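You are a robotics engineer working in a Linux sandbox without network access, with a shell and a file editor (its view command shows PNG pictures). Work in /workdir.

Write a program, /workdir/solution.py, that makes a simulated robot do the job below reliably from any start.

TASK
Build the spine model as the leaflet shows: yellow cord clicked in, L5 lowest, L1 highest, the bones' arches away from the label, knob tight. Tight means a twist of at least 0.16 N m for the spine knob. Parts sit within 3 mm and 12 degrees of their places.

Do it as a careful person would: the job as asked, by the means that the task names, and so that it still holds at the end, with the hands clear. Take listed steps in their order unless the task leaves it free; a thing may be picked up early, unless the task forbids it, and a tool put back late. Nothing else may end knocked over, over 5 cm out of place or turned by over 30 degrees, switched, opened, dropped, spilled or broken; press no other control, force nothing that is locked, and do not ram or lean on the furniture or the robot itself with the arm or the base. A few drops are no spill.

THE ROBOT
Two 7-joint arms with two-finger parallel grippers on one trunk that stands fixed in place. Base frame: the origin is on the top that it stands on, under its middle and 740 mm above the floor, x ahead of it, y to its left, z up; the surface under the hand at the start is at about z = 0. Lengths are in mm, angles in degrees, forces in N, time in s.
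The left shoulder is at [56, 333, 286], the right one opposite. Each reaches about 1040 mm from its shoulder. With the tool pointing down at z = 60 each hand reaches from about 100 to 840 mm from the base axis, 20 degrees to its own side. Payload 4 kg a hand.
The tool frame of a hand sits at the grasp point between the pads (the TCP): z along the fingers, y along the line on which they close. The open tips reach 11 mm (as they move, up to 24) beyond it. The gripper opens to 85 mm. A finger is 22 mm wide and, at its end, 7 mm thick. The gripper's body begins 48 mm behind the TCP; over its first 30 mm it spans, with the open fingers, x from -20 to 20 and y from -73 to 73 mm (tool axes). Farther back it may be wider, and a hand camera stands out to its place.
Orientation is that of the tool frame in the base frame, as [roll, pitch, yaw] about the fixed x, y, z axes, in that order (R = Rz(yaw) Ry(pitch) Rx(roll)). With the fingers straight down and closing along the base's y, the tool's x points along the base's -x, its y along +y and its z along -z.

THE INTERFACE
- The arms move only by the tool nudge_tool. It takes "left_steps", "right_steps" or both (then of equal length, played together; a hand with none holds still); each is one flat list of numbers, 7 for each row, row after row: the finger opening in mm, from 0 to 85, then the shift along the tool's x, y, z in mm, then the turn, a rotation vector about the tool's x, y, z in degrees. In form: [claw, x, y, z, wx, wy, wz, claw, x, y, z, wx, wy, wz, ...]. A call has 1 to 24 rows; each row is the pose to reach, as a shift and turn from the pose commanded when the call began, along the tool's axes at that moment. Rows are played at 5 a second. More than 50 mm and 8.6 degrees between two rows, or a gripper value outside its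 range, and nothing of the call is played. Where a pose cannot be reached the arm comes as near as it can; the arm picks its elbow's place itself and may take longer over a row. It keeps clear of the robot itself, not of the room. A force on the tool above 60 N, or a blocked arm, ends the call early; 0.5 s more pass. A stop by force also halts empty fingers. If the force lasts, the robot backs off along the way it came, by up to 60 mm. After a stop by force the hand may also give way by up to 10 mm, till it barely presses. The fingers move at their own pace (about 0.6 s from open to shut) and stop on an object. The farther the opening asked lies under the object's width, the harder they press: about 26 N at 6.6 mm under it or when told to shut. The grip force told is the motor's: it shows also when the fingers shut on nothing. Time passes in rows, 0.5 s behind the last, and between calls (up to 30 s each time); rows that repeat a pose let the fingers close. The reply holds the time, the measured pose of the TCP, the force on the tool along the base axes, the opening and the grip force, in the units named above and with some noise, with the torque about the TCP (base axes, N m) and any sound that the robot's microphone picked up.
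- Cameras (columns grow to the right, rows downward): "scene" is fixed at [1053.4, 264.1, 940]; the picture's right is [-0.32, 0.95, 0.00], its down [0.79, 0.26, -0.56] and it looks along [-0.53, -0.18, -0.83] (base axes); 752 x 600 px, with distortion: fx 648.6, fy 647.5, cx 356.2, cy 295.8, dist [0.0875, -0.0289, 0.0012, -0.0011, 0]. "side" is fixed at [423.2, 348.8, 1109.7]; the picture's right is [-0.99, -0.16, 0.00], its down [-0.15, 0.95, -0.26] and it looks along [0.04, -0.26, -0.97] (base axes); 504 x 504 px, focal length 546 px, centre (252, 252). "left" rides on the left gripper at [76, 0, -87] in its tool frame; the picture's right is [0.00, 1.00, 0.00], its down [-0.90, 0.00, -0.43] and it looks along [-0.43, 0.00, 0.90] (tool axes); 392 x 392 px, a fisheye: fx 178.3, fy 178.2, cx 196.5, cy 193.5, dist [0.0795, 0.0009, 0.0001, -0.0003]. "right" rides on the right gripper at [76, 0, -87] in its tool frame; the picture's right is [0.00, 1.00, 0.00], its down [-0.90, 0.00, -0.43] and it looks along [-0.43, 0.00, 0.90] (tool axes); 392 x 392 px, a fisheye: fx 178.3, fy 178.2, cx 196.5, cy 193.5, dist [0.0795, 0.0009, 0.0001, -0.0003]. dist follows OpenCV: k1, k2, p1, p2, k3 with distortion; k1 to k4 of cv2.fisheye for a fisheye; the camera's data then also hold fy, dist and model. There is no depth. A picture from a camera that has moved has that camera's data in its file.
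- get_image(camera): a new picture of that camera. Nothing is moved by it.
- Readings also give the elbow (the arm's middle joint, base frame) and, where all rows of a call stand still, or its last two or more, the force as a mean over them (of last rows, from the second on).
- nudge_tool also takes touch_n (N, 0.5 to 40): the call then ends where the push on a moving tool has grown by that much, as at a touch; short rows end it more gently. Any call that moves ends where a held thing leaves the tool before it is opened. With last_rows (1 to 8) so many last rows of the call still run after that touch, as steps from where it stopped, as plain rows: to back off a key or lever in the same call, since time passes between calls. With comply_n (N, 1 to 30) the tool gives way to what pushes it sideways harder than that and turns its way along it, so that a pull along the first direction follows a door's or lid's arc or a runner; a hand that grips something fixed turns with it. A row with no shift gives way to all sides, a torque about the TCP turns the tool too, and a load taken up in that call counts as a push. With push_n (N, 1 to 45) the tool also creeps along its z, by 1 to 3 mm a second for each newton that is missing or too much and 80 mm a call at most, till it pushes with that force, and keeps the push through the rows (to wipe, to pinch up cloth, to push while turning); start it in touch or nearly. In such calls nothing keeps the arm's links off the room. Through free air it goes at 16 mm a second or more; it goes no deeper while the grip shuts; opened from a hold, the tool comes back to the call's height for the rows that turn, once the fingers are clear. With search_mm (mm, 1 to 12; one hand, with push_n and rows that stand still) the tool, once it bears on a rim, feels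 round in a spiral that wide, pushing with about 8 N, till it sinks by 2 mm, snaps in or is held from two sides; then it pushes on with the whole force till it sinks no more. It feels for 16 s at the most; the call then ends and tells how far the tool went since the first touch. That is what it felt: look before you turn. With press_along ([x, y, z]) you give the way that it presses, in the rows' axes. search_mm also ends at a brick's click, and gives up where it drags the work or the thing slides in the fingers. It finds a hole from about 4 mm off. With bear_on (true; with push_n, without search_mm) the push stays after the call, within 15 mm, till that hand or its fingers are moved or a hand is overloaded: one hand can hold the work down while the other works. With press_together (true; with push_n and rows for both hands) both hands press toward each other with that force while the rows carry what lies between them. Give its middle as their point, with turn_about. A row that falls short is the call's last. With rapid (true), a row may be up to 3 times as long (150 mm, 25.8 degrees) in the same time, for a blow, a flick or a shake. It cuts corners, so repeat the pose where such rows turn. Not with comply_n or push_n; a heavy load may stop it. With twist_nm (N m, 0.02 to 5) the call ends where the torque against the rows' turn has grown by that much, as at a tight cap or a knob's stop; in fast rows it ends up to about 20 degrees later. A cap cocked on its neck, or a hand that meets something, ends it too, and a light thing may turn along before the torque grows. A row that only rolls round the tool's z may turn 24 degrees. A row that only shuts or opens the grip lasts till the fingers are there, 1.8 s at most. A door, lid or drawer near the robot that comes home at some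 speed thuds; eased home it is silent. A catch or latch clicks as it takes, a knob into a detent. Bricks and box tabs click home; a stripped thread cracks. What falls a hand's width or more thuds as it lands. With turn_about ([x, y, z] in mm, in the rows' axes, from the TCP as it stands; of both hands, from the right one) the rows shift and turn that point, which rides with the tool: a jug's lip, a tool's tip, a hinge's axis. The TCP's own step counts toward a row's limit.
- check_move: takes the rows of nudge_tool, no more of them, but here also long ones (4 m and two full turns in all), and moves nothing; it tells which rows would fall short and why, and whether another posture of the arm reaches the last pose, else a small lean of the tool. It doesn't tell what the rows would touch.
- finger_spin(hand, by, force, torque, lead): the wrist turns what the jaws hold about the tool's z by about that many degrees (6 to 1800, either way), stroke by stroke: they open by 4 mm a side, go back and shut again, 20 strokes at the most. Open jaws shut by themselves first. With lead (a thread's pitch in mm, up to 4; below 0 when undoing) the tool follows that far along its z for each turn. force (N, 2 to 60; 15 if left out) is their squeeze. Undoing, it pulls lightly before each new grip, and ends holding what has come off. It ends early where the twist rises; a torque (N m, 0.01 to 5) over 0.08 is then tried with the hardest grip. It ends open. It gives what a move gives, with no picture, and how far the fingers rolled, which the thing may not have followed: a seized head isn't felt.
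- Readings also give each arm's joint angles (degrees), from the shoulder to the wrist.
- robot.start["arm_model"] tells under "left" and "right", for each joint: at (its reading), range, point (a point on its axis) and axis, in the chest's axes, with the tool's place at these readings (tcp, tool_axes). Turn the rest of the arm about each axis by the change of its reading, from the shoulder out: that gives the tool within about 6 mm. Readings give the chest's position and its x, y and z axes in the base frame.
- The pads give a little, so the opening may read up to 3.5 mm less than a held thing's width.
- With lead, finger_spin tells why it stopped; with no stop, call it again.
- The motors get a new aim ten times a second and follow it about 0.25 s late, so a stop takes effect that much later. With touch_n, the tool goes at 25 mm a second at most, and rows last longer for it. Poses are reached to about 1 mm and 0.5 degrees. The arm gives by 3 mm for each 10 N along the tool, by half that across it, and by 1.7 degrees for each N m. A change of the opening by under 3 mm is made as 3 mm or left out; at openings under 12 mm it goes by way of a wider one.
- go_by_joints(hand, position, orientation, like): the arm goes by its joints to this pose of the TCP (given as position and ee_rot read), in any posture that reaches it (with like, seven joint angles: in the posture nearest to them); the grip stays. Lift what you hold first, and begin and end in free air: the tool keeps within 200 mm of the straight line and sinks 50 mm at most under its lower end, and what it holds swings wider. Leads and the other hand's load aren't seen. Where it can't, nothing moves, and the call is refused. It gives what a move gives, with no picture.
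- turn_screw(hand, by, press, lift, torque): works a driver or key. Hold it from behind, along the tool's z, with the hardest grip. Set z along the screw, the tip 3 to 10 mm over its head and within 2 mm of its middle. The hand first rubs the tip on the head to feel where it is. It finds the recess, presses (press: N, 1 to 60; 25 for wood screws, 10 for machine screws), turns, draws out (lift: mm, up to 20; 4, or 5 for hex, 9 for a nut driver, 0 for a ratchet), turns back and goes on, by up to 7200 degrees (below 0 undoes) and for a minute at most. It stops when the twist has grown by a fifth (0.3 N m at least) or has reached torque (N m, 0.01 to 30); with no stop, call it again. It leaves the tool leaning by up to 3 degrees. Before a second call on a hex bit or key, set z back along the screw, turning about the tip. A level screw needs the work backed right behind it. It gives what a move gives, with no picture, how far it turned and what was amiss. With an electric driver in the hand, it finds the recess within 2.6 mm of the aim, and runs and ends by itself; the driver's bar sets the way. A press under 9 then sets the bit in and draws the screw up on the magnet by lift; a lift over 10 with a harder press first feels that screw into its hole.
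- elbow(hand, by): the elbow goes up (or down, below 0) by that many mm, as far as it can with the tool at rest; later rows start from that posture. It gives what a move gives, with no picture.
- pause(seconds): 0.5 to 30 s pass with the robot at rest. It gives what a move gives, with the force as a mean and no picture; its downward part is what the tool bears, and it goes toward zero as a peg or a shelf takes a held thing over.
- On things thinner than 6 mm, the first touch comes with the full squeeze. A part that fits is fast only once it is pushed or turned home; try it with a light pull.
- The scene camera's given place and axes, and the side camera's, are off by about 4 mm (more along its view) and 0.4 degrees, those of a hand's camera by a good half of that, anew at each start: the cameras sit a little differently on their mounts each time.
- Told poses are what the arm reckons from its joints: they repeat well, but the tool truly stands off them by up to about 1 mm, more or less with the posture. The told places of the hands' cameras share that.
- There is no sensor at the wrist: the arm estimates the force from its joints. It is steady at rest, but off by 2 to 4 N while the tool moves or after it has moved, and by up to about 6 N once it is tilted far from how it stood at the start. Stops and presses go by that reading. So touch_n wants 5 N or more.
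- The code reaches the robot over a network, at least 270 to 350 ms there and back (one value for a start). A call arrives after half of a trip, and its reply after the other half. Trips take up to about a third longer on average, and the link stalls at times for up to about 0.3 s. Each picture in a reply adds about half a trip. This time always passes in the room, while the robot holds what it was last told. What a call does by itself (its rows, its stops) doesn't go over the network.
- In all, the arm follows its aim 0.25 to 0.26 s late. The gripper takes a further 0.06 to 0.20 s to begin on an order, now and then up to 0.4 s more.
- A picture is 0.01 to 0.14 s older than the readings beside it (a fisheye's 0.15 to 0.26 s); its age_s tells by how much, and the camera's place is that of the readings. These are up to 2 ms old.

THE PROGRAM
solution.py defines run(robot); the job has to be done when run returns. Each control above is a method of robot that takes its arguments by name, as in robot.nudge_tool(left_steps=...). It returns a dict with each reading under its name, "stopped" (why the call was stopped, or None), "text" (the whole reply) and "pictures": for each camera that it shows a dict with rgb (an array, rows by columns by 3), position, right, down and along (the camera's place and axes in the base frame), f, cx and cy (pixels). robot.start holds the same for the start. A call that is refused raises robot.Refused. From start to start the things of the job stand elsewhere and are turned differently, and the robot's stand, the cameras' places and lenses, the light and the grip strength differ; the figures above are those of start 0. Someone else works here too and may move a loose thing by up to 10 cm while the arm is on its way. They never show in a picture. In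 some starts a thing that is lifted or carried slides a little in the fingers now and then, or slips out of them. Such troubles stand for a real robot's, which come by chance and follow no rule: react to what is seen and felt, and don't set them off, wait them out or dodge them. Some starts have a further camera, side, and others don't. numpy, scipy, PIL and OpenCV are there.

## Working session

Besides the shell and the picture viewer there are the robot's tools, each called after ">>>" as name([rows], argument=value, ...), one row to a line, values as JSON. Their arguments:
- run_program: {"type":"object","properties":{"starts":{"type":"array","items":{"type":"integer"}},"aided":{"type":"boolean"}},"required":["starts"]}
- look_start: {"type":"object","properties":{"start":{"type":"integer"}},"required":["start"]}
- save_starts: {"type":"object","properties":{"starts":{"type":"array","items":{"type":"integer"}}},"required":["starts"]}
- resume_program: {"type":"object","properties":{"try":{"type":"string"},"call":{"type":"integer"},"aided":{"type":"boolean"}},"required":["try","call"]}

Start 0 reads:
time: 0.0
left_position: [427.6, 336.2, 276.4]
left_ee_rot: [179.9, 0.1, -179.9]
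left_force: [0.0, 0.0, 0.0]
left_ft_torque: [0.0, 0.0, 0.0]
left_gripper_width: 85.3
left_grip_force: 0.1
left_joint angles: [-54.5, 29.2, -79.4, 99.6, 29.7, 76.5, 148.9]
left_elbow: [167.8, 499.1, 655.9]
right_position: [453.2, -77.1, 316.1]
right_ee_rot: [-180.0, 0.0, 179.9]
right_force: [0.0, 0.0, 0.0]
right_ft_torque: [0.0, 0.0, 0.0]
right_gripper_width: 85.3
right_grip_force: 0.0
right_joint angles: [16.3, 24.2, -25.6, 76.6, 10.3, 81.5, 138.5]
right_elbow: [225.1, -288.2, 671.0]
chest position: [0.0, -0.1, 285.7]
chest axes: [[1.0, -0.0002, 0.0], [0.0002, 1.0, 0.0], [0.0, 0.0, 1.0]]
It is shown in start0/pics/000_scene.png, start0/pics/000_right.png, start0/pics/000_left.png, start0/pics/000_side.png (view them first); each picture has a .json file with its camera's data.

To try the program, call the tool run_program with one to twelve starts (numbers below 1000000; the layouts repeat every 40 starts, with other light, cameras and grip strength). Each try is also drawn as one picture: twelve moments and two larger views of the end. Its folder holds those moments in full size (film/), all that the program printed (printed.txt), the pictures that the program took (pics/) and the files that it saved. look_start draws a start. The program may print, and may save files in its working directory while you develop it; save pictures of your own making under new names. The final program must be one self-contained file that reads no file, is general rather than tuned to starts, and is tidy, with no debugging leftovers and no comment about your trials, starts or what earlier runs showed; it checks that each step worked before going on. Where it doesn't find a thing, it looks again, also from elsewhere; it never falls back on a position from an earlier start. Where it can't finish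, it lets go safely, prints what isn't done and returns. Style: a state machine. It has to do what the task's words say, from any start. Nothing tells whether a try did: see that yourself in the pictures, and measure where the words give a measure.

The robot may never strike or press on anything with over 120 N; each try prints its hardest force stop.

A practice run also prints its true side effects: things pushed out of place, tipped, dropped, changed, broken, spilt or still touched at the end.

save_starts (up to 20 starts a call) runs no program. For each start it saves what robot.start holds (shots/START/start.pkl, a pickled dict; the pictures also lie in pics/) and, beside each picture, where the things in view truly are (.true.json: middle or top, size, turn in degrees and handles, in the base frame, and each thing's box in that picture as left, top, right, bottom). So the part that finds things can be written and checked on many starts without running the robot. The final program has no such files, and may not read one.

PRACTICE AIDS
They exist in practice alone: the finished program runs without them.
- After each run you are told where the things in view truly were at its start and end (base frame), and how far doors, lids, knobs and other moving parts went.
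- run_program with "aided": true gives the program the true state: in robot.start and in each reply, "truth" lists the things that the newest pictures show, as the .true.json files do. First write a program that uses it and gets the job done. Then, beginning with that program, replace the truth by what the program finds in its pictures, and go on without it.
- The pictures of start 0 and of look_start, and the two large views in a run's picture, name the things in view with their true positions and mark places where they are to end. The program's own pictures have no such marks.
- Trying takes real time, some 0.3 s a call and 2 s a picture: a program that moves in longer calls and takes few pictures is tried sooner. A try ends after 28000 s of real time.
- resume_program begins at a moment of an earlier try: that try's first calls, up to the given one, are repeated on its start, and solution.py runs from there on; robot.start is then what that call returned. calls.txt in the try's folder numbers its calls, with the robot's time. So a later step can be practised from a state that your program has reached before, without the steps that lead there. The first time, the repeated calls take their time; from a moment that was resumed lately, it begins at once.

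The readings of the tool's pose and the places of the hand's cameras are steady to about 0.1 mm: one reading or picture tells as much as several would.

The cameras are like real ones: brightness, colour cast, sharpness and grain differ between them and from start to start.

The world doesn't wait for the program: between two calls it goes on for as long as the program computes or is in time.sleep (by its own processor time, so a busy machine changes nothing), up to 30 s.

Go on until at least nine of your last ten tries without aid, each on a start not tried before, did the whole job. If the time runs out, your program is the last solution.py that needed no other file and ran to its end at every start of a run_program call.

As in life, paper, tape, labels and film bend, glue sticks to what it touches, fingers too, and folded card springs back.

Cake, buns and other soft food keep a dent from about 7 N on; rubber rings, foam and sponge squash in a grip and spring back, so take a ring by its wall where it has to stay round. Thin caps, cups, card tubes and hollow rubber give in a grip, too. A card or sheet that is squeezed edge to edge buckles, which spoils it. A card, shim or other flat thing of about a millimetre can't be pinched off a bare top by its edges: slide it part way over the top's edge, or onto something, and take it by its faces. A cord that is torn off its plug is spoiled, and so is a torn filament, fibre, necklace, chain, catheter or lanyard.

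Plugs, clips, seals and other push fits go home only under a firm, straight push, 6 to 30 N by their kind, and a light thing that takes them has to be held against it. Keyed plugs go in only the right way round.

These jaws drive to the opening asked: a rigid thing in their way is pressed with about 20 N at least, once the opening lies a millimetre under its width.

```bash
cd /workdir; ls -laR . | head -50; cat start0/pics/*.json; nproc; free -g; python3 -c "import cv2, scipy, numpy; print(cv2.__version__, scipy.__version__, numpy.__version__)"; pip list 2>/dev/null
```

```text
.:
total 16
drwxr-xr-x  4 agent agent 4096 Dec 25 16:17 .
drwxr-xr-x 22 root  root  4096 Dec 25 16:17 ..
drwxr-xr-x  2 agent agent 4096 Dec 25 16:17 pics
drwxr-xr-x  3 agent agent 4096 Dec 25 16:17 start0

./pics:
total 8
drwxr-xr-x 2 agent agent 4096 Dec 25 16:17 .
drwxr-xr-x 4 agent agent 4096 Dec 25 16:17 ..

./start0:
total 12
drwxr-xr-x 3 agent agent 4096 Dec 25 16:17 .
drwxr-xr-x 4 agent agent 4096 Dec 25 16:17 ..
drwxr-xr-x 2 agent agent 4096 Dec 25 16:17 pics

./start0/pics:
total 1440
drwxr-xr-x 2 agent agent   4096 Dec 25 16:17 .
drwxr-xr-x 3 agent agent   4096 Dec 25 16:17 ..
-rw-r--r-- 1 agent agent    268 Jan  1  1970 000_left.json
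-rw-r--r-- 1 agent agent 226502 Jan  1  1970 000_left.png
-rw-r--r-- 1 agent agent    270 Jan  1  1970 000_right.json
-rw-r--r-- 1 agent agent 237688 Jan  1  1970 000_right.png
-rw-r--r-- 1 agent agent    273 Jan  1  1970 000_scene.json
-rw-r--r-- 1 agent agent 573388 Jan  1  1970 000_scene.png
-rw-r--r-- 1 agent agent    197 Jan  1  1970 000_side.json
-rw-r--r-- 1 agent agent 402353 Jan  1  1970 000_side.png
{"position": [351.9, 336.4, 364.1], "right": [-0.0013, 1.0, -0.0007], "down": [0.9019, 0.0015, 0.432], "along": [0.432, -0.0001, -0.9019], "f": 178.3, "cx": 196.5, "cy": 193.5, "fy": 178.2, "dist": [0.0795, 0.0009, 0.0001, -0.0003], "model": "fisheye", "age_s": 0.179}{"position": [377.4, -76.9, 402.8], "right": [0.0008, 1.0, -0.0005], "down": [0.9025, -0.0006, 0.4308], "along": [0.4308, -0.0008, -0.9024], "f": 178.3, "cx": 196.5, "cy": 193.5, "fy": 178.2, "dist": [0.0795, 0.0009, 0.0001, -0.0003], "model": "fisheye", "age_s": 0.238}{"position": [1053.4, 264.1, 940.0], "right": [-0.3184, 0.948, 0.0], "down": [0.7861, 0.264, -0.5588], "along": [-0.5298, -0.1779, -0.8293], "f": 648.6, "cx": 356.2, "cy": 295.8, "fy": 647.5, "dist": [0.0875, -0.0289, 0.0012, -0.0011, 0], "model": "radial", "age_s": 0.139}{"position": [423.2, 348.8, 1109.7], "right": [-0.9876, -0.1571, 0.0], "down": [-0.1516, 0.9532, -0.2617], "along": [0.0411, -0.2584, -0.9652], "f": 546.0, "cx": 252.0, "cy": 252.0, "age_s": 0.139}2
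               total        used        free      shared  buff/cache   available
Mem:               3           0           3           0           0           3
Swap:              0           0           0
4.12.0 1.16.1 2.3.5
```

View /workdir/start0/pics/000_scene.png

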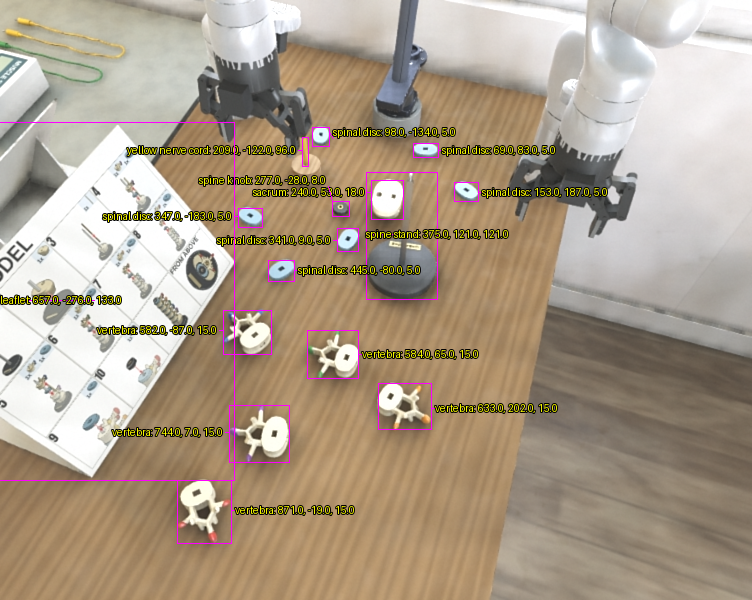

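View /workdir/start0/pics/000_right.png

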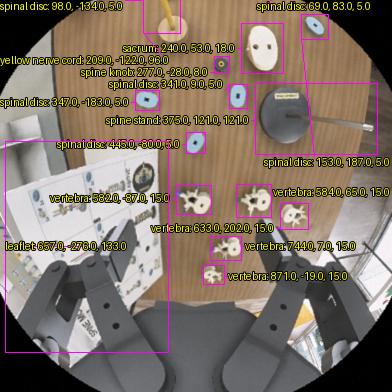

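View /workdir/start0/pics/000_left.png

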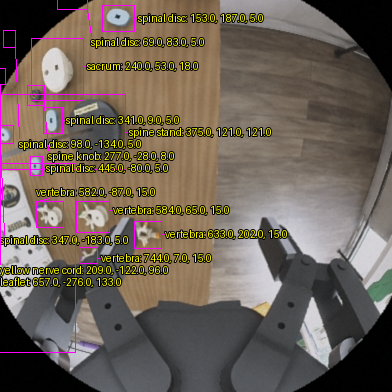

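View /workdir/start0/pics/000_side.png

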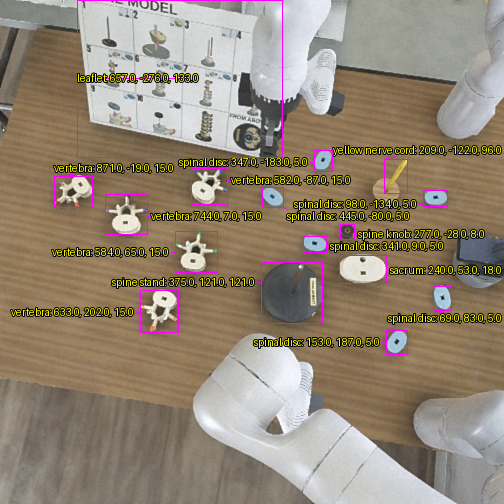

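>>> save_starts(starts=[0,1,2,3,4,5,6,7,8,9,10,11,12,13,14,15,16,17,18,19])

```text
shots/0: start.pkl, pics/000_scene.true.json, pics/000_right.true.json, pics/000_left.true.json, pics/000_side.true.json
shots/1: start.pkl, pics/000_scene.true.json, pics/000_right.true.json, pics/000_left.true.json, pics/000_side.true.json
shots/2: start.pkl, pics/000_scene.true.json, pics/000_right.true.json, pics/000_left.true.json, pics/000_side.true.json
shots/3: start.pkl, pics/000_scene.true.json, pics/000_right.true.json, pics/000_left.true.json, pics/000_side.true.json
shots/4: start.pkl, pics/000_scene.true.json, pics/000_right.true.json, pics/000_left.true.json, pics/000_side.true.json
shots/5: start.pkl, pics/000_scene.true.json, pics/000_right.true.json, pics/000_left.true.json, pics/000_side.true.json
shots/6: start.pkl, pics/000_scene.true.json, pics/000_right.true.json, pics/000_left.true.json, pics/000_side.true.json
shots/7: start.pkl, pics/000_scene.true.json, pics/000_right.true.json, pics/000_left.true.json, pics/000_side.true.json
shots/8: start.pkl, pics/000_scene.true.json, pics/000_right.true.json, pics/000_left.true.json, pics/000_side.true.json
shots/9: start.pkl, pics/000_scene.true.json, pics/000_right.true.json, pics/000_left.true.json, pics/000_side.true.json
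shots/10: start.pkl, pics/000_scene.true.json, pics/000_right.true.json, pics/000_left.true.json, pics/000_side.true.json
shots/11: start.pkl, pics/000_scene.true.json, pics/000_right.true.json, pics/000_left.true.json, pics/000_side.true.json
shots/12: start.pkl, pics/000_scene.true.json, pics/000_right.true.json, pics/000_left.true.json, pics/000_side.true.json
shots/13: start.pkl, pics/000_scene.true.json, pics/000_right.true.json, pics/000_left.true.json, pics/000_side.true.json
shots/14: start.pkl, pics/000_scene.true.json, pics/000_right.true.json, pics/000_left.true.json, pics/000_side.true.json
shots/15: start.pkl, pics/000_scene.true.json, pics/000_right.true.json, pics/000_left.true.json, pics/000_side.true.json
shots/16: start.pkl, pics/000_scene.true.json, pics/000_right.true.json, pics/000_left.true.json, pics/000_side.true.json
shots/17: start.pkl, pics/000_scene.true.json, pics/000_right.true.json, pics/000_left.true.json, pics/000_side.true.json
shots/18: start.pkl, pics/000_scene.true.json, pics/000_right.true.json, pics/000_left.true.json, pics/000_side.true.json
shots/19: start.pkl, pics/000_scene.true.json, pics/000_right.true.json, pics/000_left.true.json, pics/000_side.true.json
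```

```bash
cd /workdir; ls -R shots | head -40; cat shots/0/pics/*scene.true.json || cat shots/0/*scene*.true.json
```

```text
shots:
0
1
10
11
12
13
14
15
16
17
18
19
2
3
4
5
6
7
8
9

shots/0:
pics
start.pkl

shots/0/pics:
000_left.json
000_left.png
000_left.true.json
000_right.json
000_right.png
000_right.true.json
000_scene.json
000_scene.png
000_scene.true.json
000_side.json
000_side.png
000_side.true.json

{"time_s": 0.0, "things": [{"name": "spine stand", "centre": [375.0, 121.0, 121.0], "size": [124.0, 124.0, 242.0], "yaw": -82.0, "tilt": 0, "foot_top_z": [0.0, 242.0], "box": [366, 172, 437, 299]}, {"name": "sacrum", "centre": [240.0, 53.0, 18.0], "size": [88.0, 56.0, 36.0], "yaw": -172.0, "tilt": 0, "foot_top_z": [0.0, 36.0], "box": [371, 180, 403, 219]}, {"name": "spinal disc", "centre": [69.0, 83.0, 5.0], "size": [49.0, 33.0, 9.0], "yaw": -74.0, "tilt": 0, "foot_top_z": [0.0, 9.0], "box": [413, 143, 438, 157]}, {"name": "vertebra", "centre": [744.0, 7.0, 15.0], "size": [88.0, 86.0, 30.0], "yaw": -169.0, "tilt": 0, "foot_top_z": [0.0, 30.0], "box": [229, 405, 289, 462]}, {"name": "spinal disc", "centre": [98.0, -134.0, 5.0], "size": [49.0, 33.0, 9.0], "yaw": -164.0, "tilt": 0, "foot_top_z": [0.0, 9.0], "box": [312, 127, 329, 146]}, {"name": "vertebra", "centre": [582.0, -87.0, 15.0], "size": [84.0, 86.0, 30.0], "yaw": 155.0, "tilt": 0, "foot_top_z": [0.0, 30.0], "box": [223, 310, 271, 354]}, {"name": "spinal disc", "centre": [153.0, 187.0, 5.0], "size": [49.0, 33.0, 9.0], "yaw": 62.0, "tilt": 0, "foot_top_z": [0.0, 9.0], "box": [454, 182, 478, 201]}, {"name": "vertebra", "centre": [584.0, 65.0, 15.0], "size": [90.0, 85.0, 30.0], "yaw": 180.0, "tilt": 0, "foot_top_z": [0.0, 30.0], "box": [307, 330, 358, 378]}, {"name": "spinal disc", "centre": [445.0, -80.0, 5.0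], "size": [49.0, 33.0, 9.0], "yaw": 148.0, "tilt": 0, "foot_top_z": [0.0, 9.0], "box": [268, 260, 294, 281]}, {"name": "vertebra", "centre": [633.0, 202.0, 15.0], "size": [82.0, 85.0, 30.0], "yaw": -12.0, "tilt": 0, "foot_top_z": [0.0, 30.0], "box": [378, 383, 431, 429]}, {"name": "spinal disc", "centre": [347.0, -183.0, 5.0], "size": [49.0, 33.0, 9.0], "yaw": -108.0, "tilt": 0, "foot_top_z": [0.0, 9.0], "box": [238, 208, 262, 227]}, {"name": "vertebra", "centre": [871.0, -19.0, 15.0], "size": [74.0, 84.0, 30.0], "yaw": -45.0, "tilt": 0, "foot_top_z": [0.0, 30.0], "box": [177, 480, 231, 543]}, {"name": "spinal disc", "centre": [341.0, 9.0, 5.0], "size": [49.0, 33.0, 9.0], "yaw": -4.0, "tilt": 0, "foot_top_z": [0.0, 9.0], "box": [337, 228, 358, 251]}, {"name": "yellow nerve cord", "centre": [209.0, -122.0, 96.0], "size": [9.0, 9.0, 179.0], "yaw": -87.0, "tilt": 0, "foot_top_z": [6.0, 185.0], "box": [302, 137, 308, 166]}, {"name": "spine knob", "centre": [277.0, -28.0, 8.0], "size": [30.0, 30.0, 15.0], "yaw": 160.0, "tilt": 0, "foot_top_z": [0.0, 15.0], "box": [332, 201, 349, 216]}, {"name": "leaflet", "centre": [657.0, -276.0, 133.0], "size": [420.0, 193.0, 265.0], "yaw": 176.0, "tilt": 0, "foot_top_z": [0.0, 265.0], "box": [-45, 122, 234, 480]}]}
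```

>>> save_starts(starts=[20,21,22,23,24,25,26,27,28,29,30,31,32,33,34,35,36,37,38,39])

```text
shots/20: start.pkl, pics/000_scene.true.json, pics/000_right.true.json, pics/000_left.true.json, pics/000_side.true.json
shots/21: start.pkl, pics/000_scene.true.json, pics/000_right.true.json, pics/000_left.true.json, pics/000_side.true.json
shots/22: start.pkl, pics/000_scene.true.json, pics/000_right.true.json, pics/000_left.true.json, pics/000_side.true.json
shots/23: start.pkl, pics/000_scene.true.json, pics/000_right.true.json, pics/000_left.true.json, pics/000_side.true.json
shots/24: start.pkl, pics/000_scene.true.json, pics/000_right.true.json, pics/000_left.true.json, pics/000_side.true.json
shots/25: start.pkl, pics/000_scene.true.json, pics/000_right.true.json, pics/000_left.true.json, pics/000_side.true.json
shots/26: start.pkl, pics/000_scene.true.json, pics/000_right.true.json, pics/000_left.true.json, pics/000_side.true.json
shots/27: start.pkl, pics/000_scene.true.json, pics/000_right.true.json, pics/000_left.true.json, pics/000_side.true.json
shots/28: start.pkl, pics/000_scene.true.json, pics/000_right.true.json, pics/000_left.true.json, pics/000_side.true.json
shots/29: start.pkl, pics/000_scene.true.json, pics/000_right.true.json, pics/000_left.true.json, pics/000_side.true.json
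shots/30: start.pkl, pics/000_scene.true.json, pics/000_right.true.json, pics/000_left.true.json, pics/000_side.true.json
shots/31: start.pkl, pics/000_scene.true.json, pics/000_right.true.json, pics/000_left.true.json, pics/000_side.true.json
shots/32: start.pkl, pics/000_scene.true.json, pics/000_right.true.json, pics/000_left.true.json, pics/000_side.true.json
shots/33: start.pkl, pics/000_scene.true.json, pics/000_right.true.json, pics/000_left.true.json, pics/000_side.true.json
shots/34: start.pkl, pics/000_scene.true.json, pics/000_right.true.json, pics/000_left.true.json, pics/000_side.true.json
shots/35: start.pkl, pics/000_scene.true.json, pics/000_right.true.json, pics/000_left.true.json, pics/000_side.true.json
shots/36: start.pkl, pics/000_scene.true.json, pics/000_right.true.json, pics/000_left.true.json, pics/000_side.true.json
shots/37: start.pkl, pics/000_scene.true.json, pics/000_right.true.json, pics/000_left.true.json, pics/000_side.true.json
shots/38: start.pkl, pics/000_scene.true.json, pics/000_right.true.json, pics/000_left.true.json, pics/000_side.true.json
shots/39: start.pkl, pics/000_scene.true.json, pics/000_right.true.json, pics/000_left.true.json, pics/000_side.true.json
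```

```bash
cd /workdir; python3 -c "
import pickle
d=pickle.load(open('shots/0/start.pkl','rb'))
for k,v in d.items():
    if k=='pictures':
        for c,p in v.items(): print(c,{a:(b.shape if a=='rgb' else b) for a,b in p.items()})
    else: print(k,v)
"
mkdir -p v
python3 -c "
import pickle,cv2,numpy as np
ims=[]
for s in range(12):
    d=pickle.load(open(f'shots/{s}/start.pkl','rb'))
    im=d['pictures']['scene']['rgb']; print(s,im.shape,list(d['pictures']))
    ims.append(cv2.resize(im,(600,480),interpolation=cv2.INTER_AREA))
m=np.vstack([np.hstack(ims[i*3:i*3+3]) for i in range(4)])
cv2.imwrite('v/m.png',m[...,::-1])
"
```

```text
stopped None
text time: 0.0
left_position: [427.6, 336.2, 276.4]
left_ee_rot: [179.9, 0.1, -179.9]
left_force: [0.0, 0.0, 0.0]
left_ft_torque: [0.0, 0.0, 0.0]
left_gripper_width: 85.3
left_grip_force: 0.1
left_joint angles: [-54.5, 29.2, -79.4, 99.6, 29.7, 76.5, 148.9]
left_elbow: [167.8, 499.1, 655.9]
right_position: [453.2, -77.1, 316.1]
right_ee_rot: [-180.0, 0.0, 179.9]
right_force: [0.0, 0.0, 0.0]
right_ft_torque: [0.0, 0.0, 0.0]
right_gripper_width: 85.3
right_grip_force: 0.0
right_joint angles: [16.3, 24.2, -25.6, 76.6, 10.3, 81.5, 138.5]
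right_elbow: [225.1, -288.2, 671.0]
chest position: [0.0, -0.1, 285.7]
chest axes: [[1.0, -0.0002, 0.0], [0.0002, 1.0, 0.0], [0.0, 0.0, 1.0]]
time 0.0
left_position [427.6, 336.2, 276.4]
left_ee_rot [179.9, 0.1, -179.9]
left_force [0.0, 0.0, 0.0]
left_ft_torque [0.0, 0.0, 0.0]
left_gripper_width 85.3
left_grip_force 0.1
left_joint angles [-54.5, 29.2, -79.4, 99.6, 29.7, 76.5, 148.9]
left_elbow [167.8, 499.1, 655.9]
right_position [453.2, -77.1, 316.1]
right_ee_rot [-180.0, 0.0, 179.9]
right_force [0.0, 0.0, 0.0]
right_ft_torque [0.0, 0.0, 0.0]
right_gripper_width 85.3
right_grip_force 0.0
right_joint angles [16.3, 24.2, -25.6, 76.6, 10.3, 81.5, 138.5]
right_elbow [225.1, -288.2, 671.0]
chest position [0.0, -0.1, 285.7]
chest axes [[1.0, -0.0002, 0.0], [0.0002, 1.0, 0.0], [0.0, 0.0, 1.0]]
scene {'position': array([1053.4,  264.1,  940. ]), 'right': array([-0.3184,  0.948 ,  0.    ]), 'down': array([ 0.7861,  0.264 , -0.5588]), 'along': array([-0.5298, -0.1779, -0.8293]), 'f': 648.6, 'cx': 356.2, 'cy': 295.8, 'fy': 647.5, 'dist': array([ 0.0875, -0.0289,  0.0012, -0.0011,  0.    ]), 'model': 'radial', 'age_s': 0.139, 'rgb': (600, 752, 3)}
right {'position': array([377.4, -76.9, 402.8]), 'right': array([ 8.e-04,  1.e+00, -5.e-04]), 'down': array([ 9.025e-01, -6.000e-04,  4.308e-01]), 'along': array([ 4.308e-01, -8.000e-04, -9.024e-01]), 'f': 178.3, 'cx': 196.5, 'cy': 193.5, 'fy': 178.2, 'dist': array([ 0.0795,  0.0009,  0.0001, -0.0003]), 'model': 'fisheye', 'age_s': 0.238, 'rgb': (392, 392, 3)}
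left {'position': array([351.9, 336.4, 364.1]), 'right': array([-1.3e-03,  1.0e+00, -7.0e-04]), 'down': array([0.9019, 0.0015, 0.432 ]), 'along': array([ 4.320e-01, -1.000e-04, -9.019e-01]), 'f': 178.3, 'cx': 196.5, 'cy': 193.5, 'fy': 178.2, 'dist': array([ 0.0795,  0.0009,  0.0001, -0.0003]), 'model': 'fisheye', 'age_s': 0.179, 'rgb': (392, 392, 3)}
side {'position': array([ 423.2,  348.8, 1109.7]), 'right': array([-0.9876, -0.1571,  0.    ]), 'down': array([-0.1516,  0.9532, -0.2617]), 'along': array([ 0.0411, -0.2584, -0.9652]), 'f': 546.0, 'cx': 252.0, 'cy': 252.0, 'age_s': 0.139, 'rgb': (504, 504, 3)}
arm_model {'left': {'at': [-54.49, 29.24, -79.44, 99.55, 29.68, 76.5, 148.91], 'range': [[-175.0, 175.0], [-126.0, 126.0], [-175.0, 175.0], [2.0, 145.0], [-175.0, 175.0], [-117.0, 117.0], [-175.0, 175.0]], 'point': [[60.0, 330.0, -128.3], [55.6, 333.1, 0.0], [110.1, 420.5, 183.6], [167.6, 499.0, 370.2], [339.1, 389.5, 324.7], [427.3, 336.3, 300.1], [427.4, 336.3, 132.6]], 'axis': [[0.0, 0.0, -1.0], [-0.814, 0.5808, 0.0], [0.2837, 0.3976, 0.8726], [0.3491, 0.8047, -0.4802], [0.8337, -0.5007, -0.233], [0.5152, 0.8571, 0.0015], [0.0011, 0.001, -1.0]], 'slides': [False, False, False, False, False, False, False], 'tcp': [427.6, 336.5, -9.5], 'tool_axes': [[-1.0, -0.0014, -0.0011], [-0.0014, 1.0, 0.001], [0.0011, 0.001, -1.0]]}, 'right': {'at': [16.32, 24.16, -25.58, 76.55, 10.26, 81.54, 138.51], 'range': [[-175.0, 175.0], [-126.0, 126.0], [-175.0, 175.0], [2.0, 145.0], [-175.0, 175.0], [-117.0, 117.0], [-175.0, 175.0]], 'point': [[60.0, -330.0, -128.3], [61.5, -335.2, 0.0], [146.0, -317.1, 192.0], [224.6, -288.1, 385.1], [375.1, -146.8, 355.6], [453.5, -77.3, 340.0], [453.4, -77.1, 172.5]], 'axis': [[0.0, 0.0, 1.0], [-0.281, 0.9597, 0.0], [-0.3929, -0.115, -0.9124], [-0.6315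, 0.7549, 0.1768], [-0.7415, -0.6547, 0.147], [-0.6618, 0.7497, 0.0006], [0.0002, -0.0006, 1.0]], 'slides': [False, False, False, False, False, False, False], 'tcp': [453.3, -77.0, 30.5], 'tool_axes': [[-1.0, 0.0008, 0.0002], [0.0008, 1.0, 0.0006], [-0.0002, 0.0006, -1.0]]}}
0 (600, 752, 3) ['scene', 'right', 'left', 'side']
1 (600, 752, 3) ['scene', 'right', 'left', 'side']
2 (600, 752, 3) ['scene', 'right', 'left', 'side']
3 (600, 752, 3) ['scene', 'right', 'left', 'side']
4 (600, 752, 3) ['scene', 'right', 'left', 'side']
5 (600, 752, 3) ['scene', 'right', 'left', 'side']
6 (600, 752, 3) ['scene', 'right', 'left', 'side']
7 (600, 752, 3) ['scene', 'right', 'left', 'side']
8 (600, 752, 3) ['scene', 'right', 'left', 'side']
9 (600, 752, 3) ['scene', 'right', 'left', 'side']
10 (600, 752, 3) ['scene', 'right', 'left', 'side']
11 (600, 752, 3) ['scene', 'right', 'left', 'side']
```

View /workdir/v/m.png

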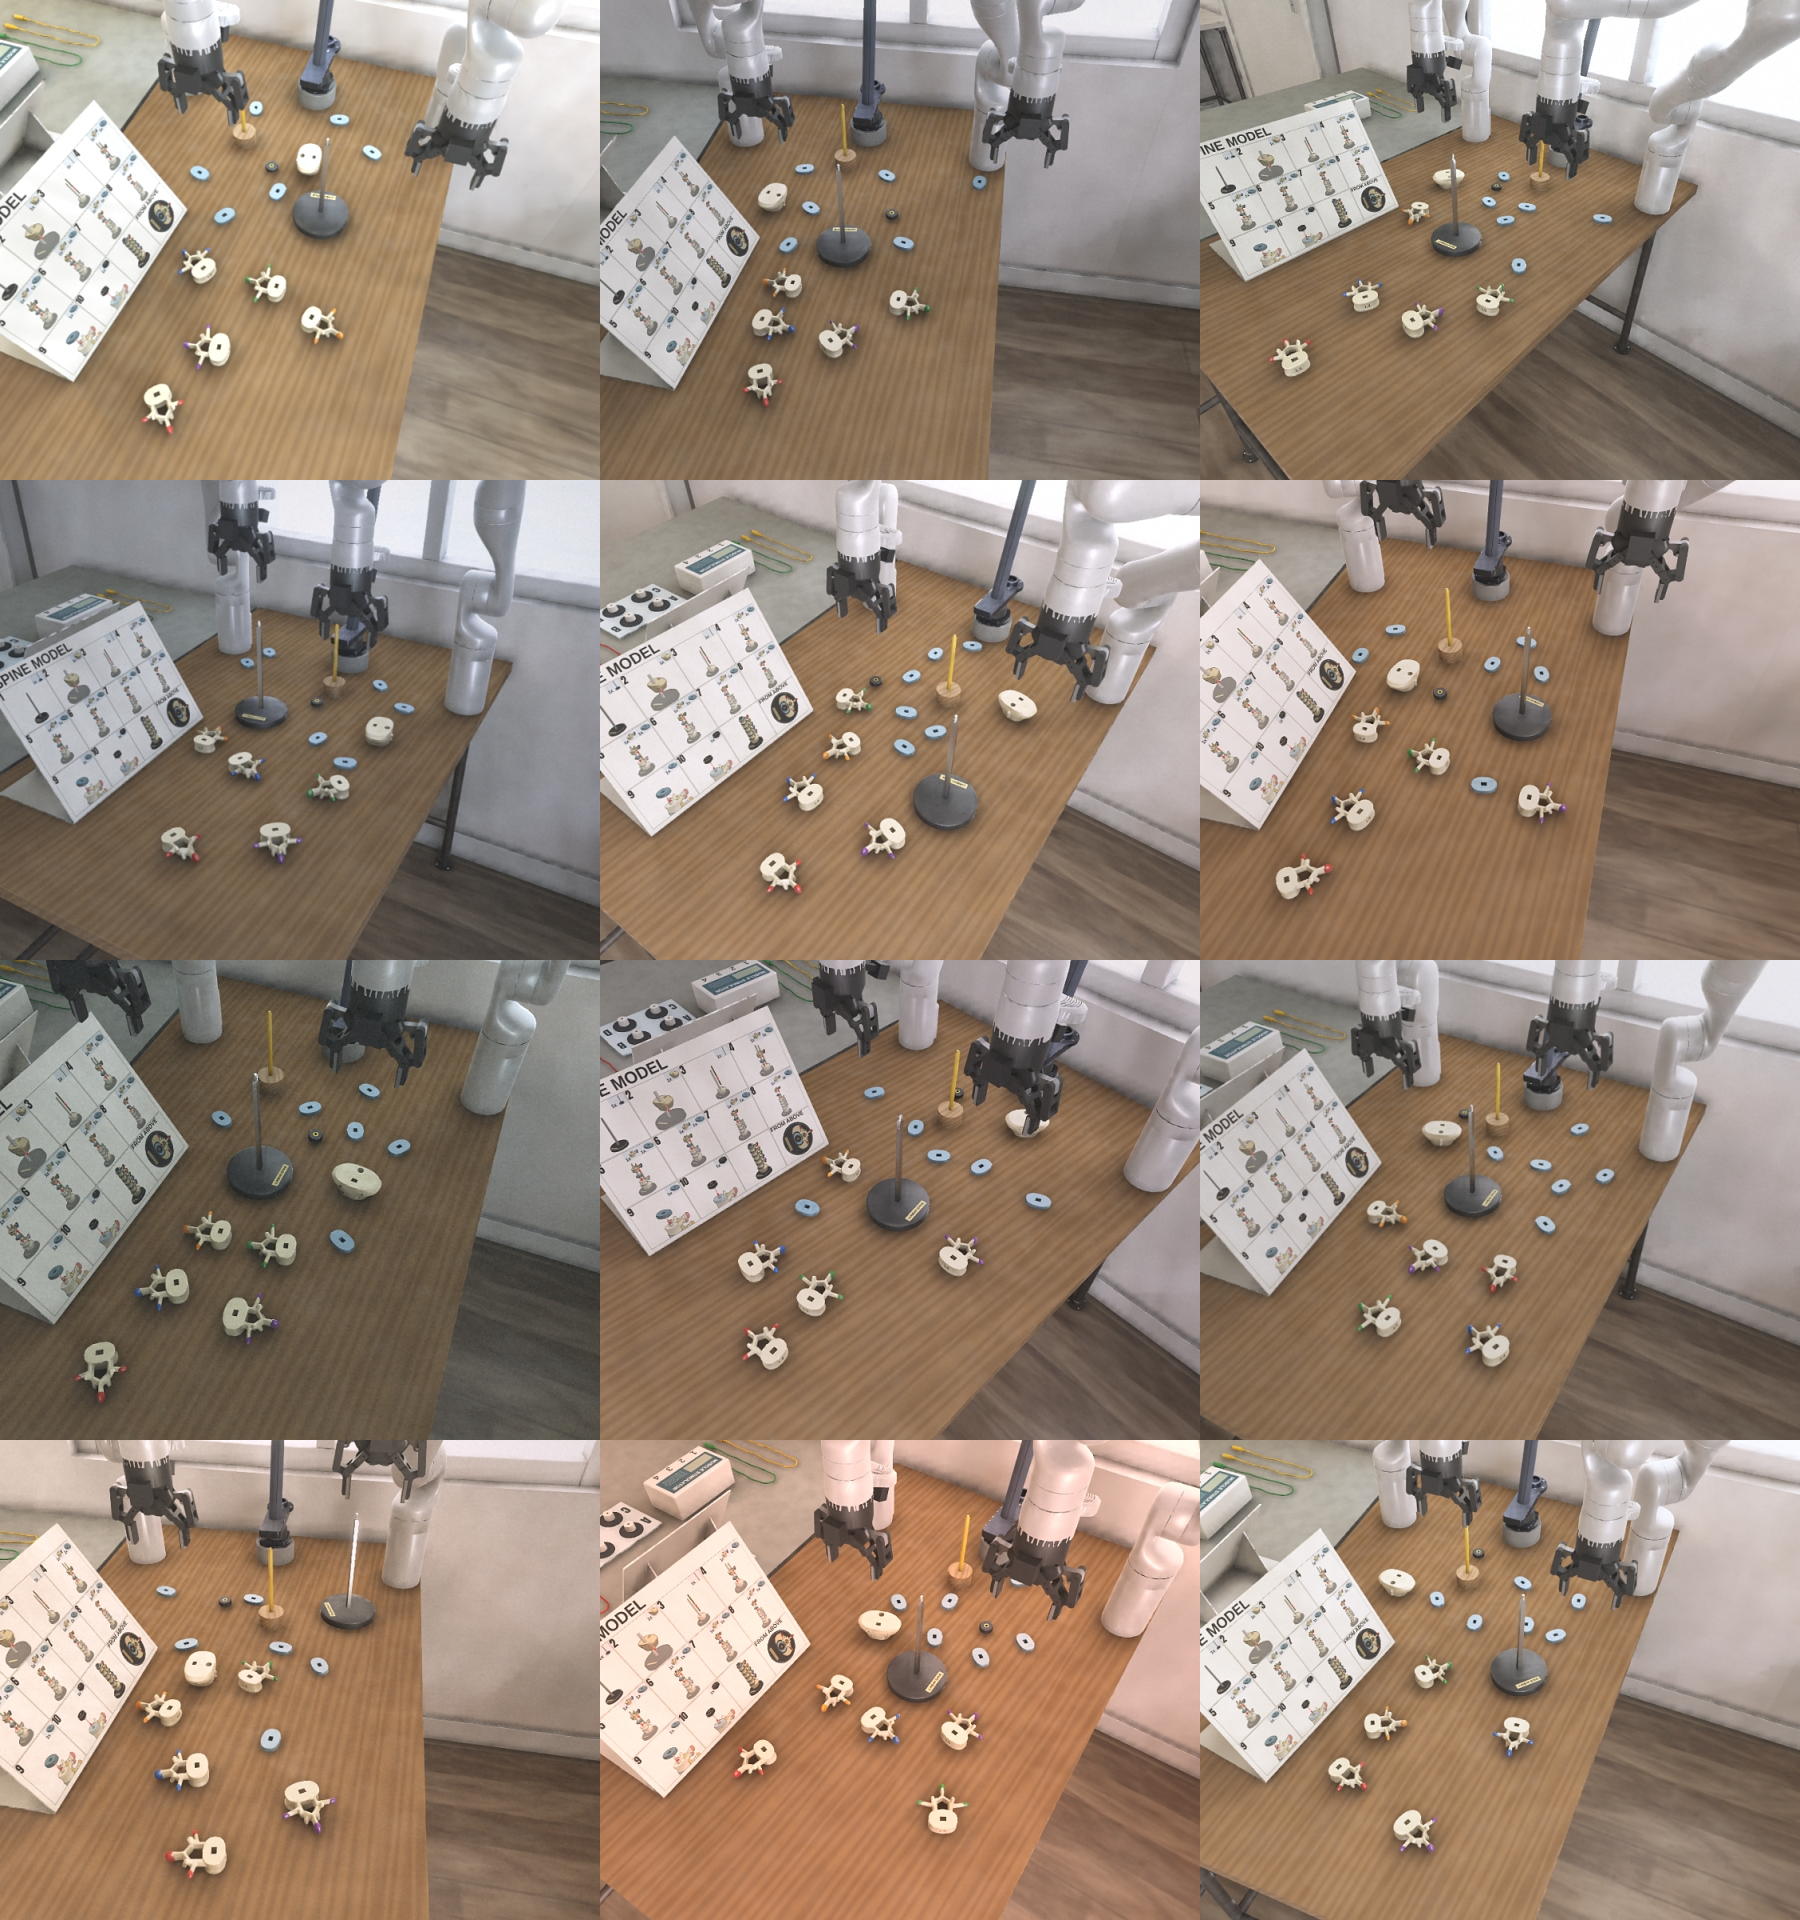

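```bash
cd /workdir; cat > stats.py <<'E'
import json,glob,pickle,numpy as np
for s in range(40):
    T={}
    for f in glob.glob(f'shots/{s}/pics/*.true.json'):
        for t in json.load(open(f))['things']:
            T[(t['name'],tuple(t['centre']))]=t
    d=pickle.load(open(f'shots/{s}/start.pkl','rb'))
    print(s,len(T),list(d['pictures']), d['left_position'],d['right_position'], d['pictures']['scene']['position'], d['pictures']['scene']['rgb'].shape, d['pictures']['left']['f'],d['pictures']['left'].get('model'), d['arm_model']['left']['point'][0])
    for n in ['spine stand','sacrum','yellow nerve cord','spine knob','leaflet']:
        print('   ',n,[(t['centre'],t['size'],t['yaw']) for t in T.values() if t['name']==n])
    print('    vert',[(t['centre'][:2],t['size'],t['yaw']) for t in T.values() if t['name']=='vertebra'])
    print('    disc',[(t['centre'][:2]) for t in T.values() if t['name']=='spinal disc'])
    print('    other',[t for t in T.values() if t['name'] not in ['spine stand','sacrum','yellow nerve cord','spine knob','leaflet','vertebra','spinal disc']])
E
python3 stats.py | sed 's/\.0//g' | head -150
```

```text
0 16 ['scene', 'right', 'left', 'side'] [427.6, 336.2, 276.4] [453.2, -77.1, 316.1] [1053.4  264.1  940. ] (600, 752, 3) 178.3 fisheye [60, 330, -128.3]
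    spine stand [([375, 121, 121], [124, 124, 242], -82)]
    sacrum [([240, 53, 18], [88, 56, 36], -172)]
    yellow nerve cord [([209, -122, 96], [9, 9, 179], -87)]
    spine knob [([277, -28, 8], [30, 30, 15], 160)]
    leaflet [([657, -276, 133], [420, 193, 265], 176)]
    vert [([744, 7], [88, 86, 30], -169), ([582, -87], [84, 86, 30], 155), ([584, 65], [90, 85, 30], 180), ([633, 202], [82, 85, 30], -12), ([871, -19], [74, 84, 30], -45)]
    disc [[69, 83], [98, -134], [153, 187], [445, -80], [347, -183], [341, 9]]
    other []
1 16 ['scene', 'right', 'left', 'side'] [497.6, 381.3, 339.6] [439.8, -135.7, 293] [1481.7  296.6 1059.1] (600, 752, 3) 178.3 fisheye [60, 330, -128.3]
    spine stand [([445, 24, 121], [124, 124, 242], -83)]
    sacrum [([322, -177, 18], [88, 56, 36], -12)]
    yellow nerve cord [([137, -36, 96], [9, 9, 179], -110)]
    spine knob [([321, 117, 8], [30, 30, 15], -40)]
    leaflet [([647, -286, 133], [420, 193, 265], 176)]
    vert [([704, 75], [88, 86, 30], 48), ([695, -65], [84, 86, 30], -6), ([598, 200], [90, 85, 30], -5), ([585, -81], [82, 85, 30], 178), ([837, -45], [74, 84, 30], -64)]
    disc [[179, -136], [172, 80], [161, 318], [327, -82], [460, -102], [412, 159]]
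    other []
2 16 ['scene', 'right', 'left', 'side'] [476.1, 262.6, 267.1] [446.4, -111.5, 266.3] [1190.6  728.9  730.1] (600, 752, 3) 178.3 fisheye [60, 330, -128.3]
    spine stand [([536, 45, 121], [124, 124, 242], 100)]
    sacrum [([353, -167, 18], [88, 56, 36], -31)]
    yellow nerve cord [([180, 37, 96], [9, 9, 179], -106)]
    spine knob [([281, -43, 8], [30, 30, 15], 166)]
    leaflet [([737, -286, 133], [420, 193, 265], 178)]
    vert [([773, 187], [88, 86, 30], 75), ([809, 35], [84, 86, 30], 155), ([633, 252], [90, 85, 30], 102), ([533, -108], [82, 85, 30], -67), ([994, 70], [74, 84, 30], 167)]
    disc [[389, 82], [302, 85], [213, 267], [351, -10], [510, 223], [215, -71]]
    other []
3 16 ['scene', 'right', 'left', 'side'] [426.2, 172.7, 292] [362.5, -100.4, 351.8] [1468.6  620.   820.4] (600, 752, 3) 178.3 fisheye [60, 330, -128.3]
    spine stand [([340, -75, 121], [124, 124, 242], 99)]
    sacrum [([300, 207, 18], [88, 56, 36], 8)]
    yellow nerve cord [([155, 28, 96], [9, 9, 179], -69)]
    spine knob [([235, 20, 8], [30, 30, 15], 88)]
    leaflet []
    vert [([714, 183], [88, 86, 30], -51), ([549, 17], [84, 86, 30], -23), ([532, 193], [90, 85, 30], -132), ([494, -113], [82, 85, 30], 94), ([802, 41], [74, 84, 30], -16)]
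    disc [[135, -241], [152, 212], [425, 183], [76, 120], [51, -222], [371, 91]]
    other [{'name': 'cord block', 'centre': [155, 28, 16], 'size': [56, 56, 32], 'yaw': -159, 'tilt': 0, 'foot_top_z': [0, 32], 'box': [96, 1, 142, 43]}]
4 16 ['scene', 'right', 'left', 'side'] [458.3, 292.2, 294.1] [452.1, -84.1, 262.4] [1114.8  444.3  844.9] (600, 752, 3) 178.3 fisheye [60, 330, -128.3]
    spine stand [([559, 190, 121], [124, 124, 242], -82)]
    sacrum [([248, 192, 18], [88, 56, 36], -104)]
    yellow nerve cord [([298, 43, 96], [9, 9, 179], -107)]
    spine knob [([353, -126, 8], [30, 30, 15], 58)]
    leaflet []
    vert [([703, 142], [88, 86, 30], -109), ([702, -52], [84, 86, 30], 174), ([442, -122], [90, 85, 30], 10), ([572, -59], [82, 85, 30], -112), ([856, 44], [74, 84, 30], -5)]
    disc [[285, -68], [92, -5], [175, -66], [410, 78], [487, 47], [396, -9]]
    other [{'name': 'cord block', 'centre': [298, 43, 16], 'size': [56, 56, 32], 'yaw': 163, 'tilt': 0, 'foot_top_z': [0, 32], 'box': [58, 62, 97, 100]}]
5 16 ['scene', 'right', 'left', 'side'] [422.4, 342.1, 338.5] [371.5, -60.4, 342.6] [1201.7  317.2  840.9] (600, 752, 3) 178.3 fisheye [60, 330, -128.3]
    spine stand [([438, 188, 121], [124, 124, 242], -106)]
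    sacrum [([402, -90, 18], [88, 56, 36], -10)]
    yellow nerve cord [([283, -20, 96], [9, 9, 179], -95)]
    spine knob [([421, 1, 8], [30, 30, 15], 177)]
    leaflet []
    vert [([642, 273], [88, 86, 30], 2), ([745, -58], [84, 86, 30], 164), ([598, 36], [90, 85, 30], 175), ([545, -109], [82, 85, 30], 93), ([883, -71], [74, 84, 30], 39)]
    disc [[626, 158], [294, 201], [292, 84], [348, -221], [236, -178], [193, 143]]
    other [{'name': 'cord block', 'centre': [283, -20, 16], 'size': [56, 56, 32], 'yaw': 175, 'tilt': 0, 'foot_top_z': [0, 32], 'box': [38, 83, 70, 114]}]
6 16 ['scene', 'right', 'left', 'side'] [433, 154.1, 303.9] [489.6, -236.4, 323.8] [1122.2  296.4  858.7] (600, 752, 3) 178.3 fisheye [60, 330, -128.3]
    spine stand [([429, -26, 121], [124, 124, 242], 178)]
    sacrum [([395, 153, 18], [88, 56, 36], 83)]
    yellow nerve cord [([181, -105, 96], [9, 9, 179], -60)]
    spine knob [([299, 40, 8], [30, 30, 15], 127)]
    leaflet [([620, -288, 133], [420, 193, 265], 178)]
    vert [([720, 84], [88, 86, 30], 10), ([722, -73], [84, 86, 30], -148), ([584, 61], [90, 85, 30], -167), ([595, -55], [82, 85, 30], -170), ([877, -85], [74, 84, 30], -58)]
    disc [[253, 109], [320, -157], [124, 100], [265, 202], [521, 168], [222, 0]]
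    other []
7 16 ['scene', 'right', 'left', 'side'] [419.9, 185.9, 300.1] [431.8, -158.3, 261.6] [971.8 510.9 840.6] (600, 752, 3) 178.3 fisheye [60, 330, -128.3]
    spine stand [([488, 38, 121], [124, 124, 242], -171)]
    sacrum [([130, 76, 18], [88, 56, 36], 134)]
    yellow nerve cord [([226, -61, 96], [9, 9, 179], -89)]
    spine knob [([152, -105, 8], [30, 30, 15], -73)]
    leaflet [([686, -284, 133], [420, 193, 265], 180)]
    vert [([486, 202], [88, 86, 30], 92), ([755, -34], [84, 86, 30], 84), ([723, 84], [90, 85, 30], 107), ([505, -115], [82, 85, 30], -161), ([849, 97], [74, 84, 30], -172)]
    disc [[621, -80], [331, 3], [289, -244], [305, -92], [280, 221], [291, 85]]
    other []
8 16 ['scene', 'right', 'left', 'side'] [408.4, 211.4, 354.9] [432.9, -156.3, 256.2] [1339.7  554.7  954.5] (600, 752, 3) 178.3 fisheye [60, 330, -128.3]
    spine stand [([422, 29, 121], [124, 124, 242], -179)]
    sacrum [([274, -139, 18], [88, 56, 36], -67)]
    yellow nerve cord [([172, -43, 96], [9, 9, 179], -120)]
    spine knob [([165, -139, 8], [30, 30, 15], 177)]
    leaflet [([640, -285, 133], [420, 193, 265], -174)]
    vert [([631, 42], [88, 86, 30], -106), ([745, 236], [84, 86, 30], 163), ([788, 39], [90, 85, 30], 176), ([564, -94], [82, 85, 30], 7), ([598, 187], [74, 84, 30], -85)]
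    disc [[265, 1], [219, 256], [300, 184], [426, 204], [254, 114], [82, 138]]
    other []
9 16 ['scene', 'right', 'left', 'side'] [388.4, 246.3, 345.4] [442.2, -128.3, 253.2] [1322.8  252.7  721. ] (600, 752, 3) 178.3 fisheye [60, 330, -128.3]
    spine stand [([239, 213, 121], [124, 124, 242], 22)]
    sacrum [([515, -51, 18], [88, 56, 36], 3)]
    yellow nerve cord [([305, 49, 96], [9, 9, 179], -72)]
    spine knob [([252, -71, 8], [30, 30, 15], 13)]
    leaflet [([651, -267, 133], [420, 193, 265], 179)]
    vert [([796, 201], [88, 86, 30], -59), ([761, -10], [84, 86, 30], -162), ([499, 60], [90, 85, 30], 63), ([629, -99], [82, 85, 30], 172), ([903, 57], [74, 84, 30], -169)]
    disc [[398, 87], [443, 175], [228, -223], [661, 117], [422, -111], [225, -9]]
    other []
10 16 ['scene', 'right', 'left', 'side'] [414.4, 197.3, 303.7] [447.3, -106.1, 254.2] [1031.6  349.4  929.8] (600, 752, 3) 178.3 fisheye [60, 330, -128.3]
    spine stand [([440, 30, 121], [124, 124, 242], 180)]
    sacrum [([374, -105, 18], [88, 56, 36], 110)]
    yellow nerve cord [([139, -36, 96], [9, 9, 179], -70)]
    spine knob [([244, 89, 8], [30, 30, 15], -91)]
    leaflet [([700, -304, 133], [420, 193, 265], -180)]
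    vert [([499, 170], [88, 86, 30], 78), ([584, 41], [84, 86, 30], -12), ([660, 217], [90, 85, 30], 121), ([572, -82], [82, 85, 30], -89), ([772, -120], [74, 84, 30], -103)]
    disc [[234, 178], [216, -18], [328, 8], [67, 88], [282, -114], [322, 117]]
    other []
11 16 ['scene', 'right', 'left', 'side'] [457.6, 292.5, 301.9] [374.9, -29.1, 322.7] [1308.3  454.  1123.1] (600, 752, 3) 178.3 fisheye [60, 330, -128.3]
    spine stand [([443, 164, 121], [124, 124, 242], 139)]
    sacrum [([308, -205, 18], [88, 56, 36], -94)]
    yellow nerve cord [([218, -58, 96], [9, 9, 179], -85)]
    spine knob [([119, -71, 8], [30, 30, 15], -13)]
    leaflet []
    vert [([873, 131], [88, 86, 30], -22), ([612, 218], [84, 86, 30], -82), ([518, -5], [90, 85, 30], 54), ([683, -36], [82, 85, 30], 30), ([816, -41], [74, 84, 30], -12)]
    disc [[308, 203], [343, 15], [182, 217], [307, -99], [175, 71], [303, 129]]
    other [{'name': 'cord block', 'centre': [218, -58, 16], 'size': [56, 56, 32], 'yaw': -175, 'tilt': 0, 'foot_top_z': [0, 32], 'box': [22, 37, 65, 81]}]
12 16 ['scene', 'right', 'left', 'side'] [363.2, 97.6, 344.8] [420.5, -186.5, 338.9] [1231.1  553.6 1014.9] (600, 752, 3) 178.3 fisheye [60, 330, -128.3]
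    spine stand [([391, 104, 121], [124, 124, 242], 93)]
    sacrum [([136, 239, 18], [88, 56, 36], 84)]
    yellow nerve cord [([181, 7, 96], [9, 9, 179], -118)]
    spine knob [([105, -26, 8], [30, 30, 15], -6)]
    leaflet [([621, -303, 133], [420, 193, 265], -179)]
    vert [([318, -117], [88, 86, 30], -9), ([676, 161], [84, 86, 30], -33), ([530, 35], [90, 85, 30], -72), ([515, -101], [82, 85, 30], 171), ([680, 32], [74, 84, 30], 100)]
    disc [[278, 165], [406, -49], [142, -167], [152, 103], [285, -207], [269, 86]]
    other []
13 16 ['scene', 'right', 'left', 'side'] [463, 284.3, 314.7] [440.1, -131.5, 326.3] [1170.7  589.8  719.6] (600, 752, 3) 178.3 fisheye [60, 330, -128.3]
    spine stand [([472, 34, 121], [124, 124, 242], 177)]
    sacrum [([325, -55, 18], [88, 56, 36], 176)]
    yellow nerve cord [([226, -87, 96], [9, 9, 179], -118)]
    spine knob [([256, 89, 8], [30, 30, 15], -1)]
    leaflet []
    vert [([709, 146], [88, 86, 30], -163), ([749, -59], [84, 86, 30], -153), ([529, 214], [90, 85, 30], -25), ([626, -22], [82, 85, 30], 169), ([885, 56], [74, 84, 30], -179)]
    disc [[254, 161], [321, 27], [325, -150], [158, 142], [508, -162], [364, 161]]
    other [{'name': 'cord block', 'centre': [226, -87, 16], 'size': [56, 56, 32], 'yaw': 152, 'tilt': 0, 'foot_top_z': [0, 32], 'box': [21, 42, 61, 85]}]
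14 16 ['scene', 'right', 'left', 'side'] [502.1, 207.8, 286.4] [439.9, -134.8, 329.5] [1121.1  306.   860.3] (600, 752, 3) 178.3 fisheye [60, 330, -128.3]
    spine stand [([418, 12, 121], [124, 124, 242], 177)]
    sacrum [([305, -123, 18], [88, 56, 36], -124)]
    yellow nerve cord [([244, 51, 96], [9, 9, 179], -83)]
    spine knob [([313, 153, 8], [30, 30, 15], 136)]
    leaflet [([686, -242, 133], [420, 193, 265], 175)]
    vert [([492, 278], [88, 86, 30], 1), ([716, 74], [84, 86, 30], 179), ([562, 117], [90, 85, 30], 161), ([609, -44], [82, 85, 30], 153), ([755, -53], [74, 84, 30], -54)]
    disc [[224, 203], [391, 215], [220, -162], [418, -192], [392, 110], [104, 5]]
    other []
15 16 ['scene', 'right', 'left', 'side'] [436.1, 145.3, 302.4] [428.6, -167, 299.1] [1098.7  575.9  650.2] (600, 752, 3) 178.3 fisheye [60, 330, -128.3]
    spine stand [([437, 22, 121], [124, 124, 242], 176)]
    sacrum [([247, 264, 18], [88, 56, 36], -172)]
    yellow nerve cord [([164, -39, 96], [9, 9, 179], -115)]
    spine knob [([240, 12, 8], [30, 30, 15], -49)]
    leaflet [([699, -283, 133], [420, 193, 265], -179)]
    vert [([733, 78], [88, 86, 30], 83), ([743, -49], [84, 86, 30], -132), ([607, 104], [90, 85, 30], 173), ([597, -38], [82, 85, 30], -68), ([875, 115], [74, 84, 30], -81)]
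    disc [[443, 181], [190, 82], [474, -93], [241, -192], [302, 145], [319, -60]]
    other []
16 16 ['scene', 'right', 'left', 'side'] [467.9, 277.3, 289.6] [424.1, -178.2, 328.2] [1125.9  441.1  862. ] (600, 752, 3) 178.3 fisheye [60, 330, -128.3]
    spine stand [([427, 0, 121], [124, 124, 242], 179)]
    sacrum [([87, 213, 18], [88, 56, 36], 177)]
    yellow nerve cord [([201, -172, 96], [9, 9, 179], -59)]
    spine knob [([122, 7, 8], [30, 30, 15], -81)]
    leaflet []Traceback (most recent call last):
  File "/workdir/stats.py", line 8, in <module>
    print(s,len(T),list(d['pictures']), d['left_position'],d['right_position'], d['pictures']['scene']['position'], d['pictures']['scene']['rgb'].shape, d['pictures']['left']['f'],d['pictures']['left'].get('model'), d['arm_model']['left']['point'][0])
    ~~~~~^^^^^^^^^^^^^^^^^^^^^^^^^^^^^^^^^^^^^^^^^^^^^^^^^^^^^^^^^^^^^^^^^^^^^^^^^^^^^^^^^^^^^^^^^^^^^^^^^^^^^^^^^^^^^^^^^^^^^^^^^^^^^^^^^^^^^^^^^^^^^^^^^^^^^^^^^^^^^^^^^^^^^^^^^^^^^^^^^^^^^^^^^^^^^^^^^^^^^^^^^^^^^^^^^^^^^^^^^^^^^^^^^^^^^^^^^^^^^^^^^^
BrokenPipeError: [Errno 32] Broken pipe
```

```bash
cd /workdir; python3 -c "
import pickle,cv2,numpy as np
d=pickle.load(open('shots/7/start.pkl','rb'))
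im=d['pictures']['scene']['rgb'][40:400,0:320]
cv2.imwrite('v/m.png',cv2.resize(im,None,fx=4,fy=4,interpolation=cv2.INTER_CUBIC)[...,::-1])
"
```

```text
(no output)
```

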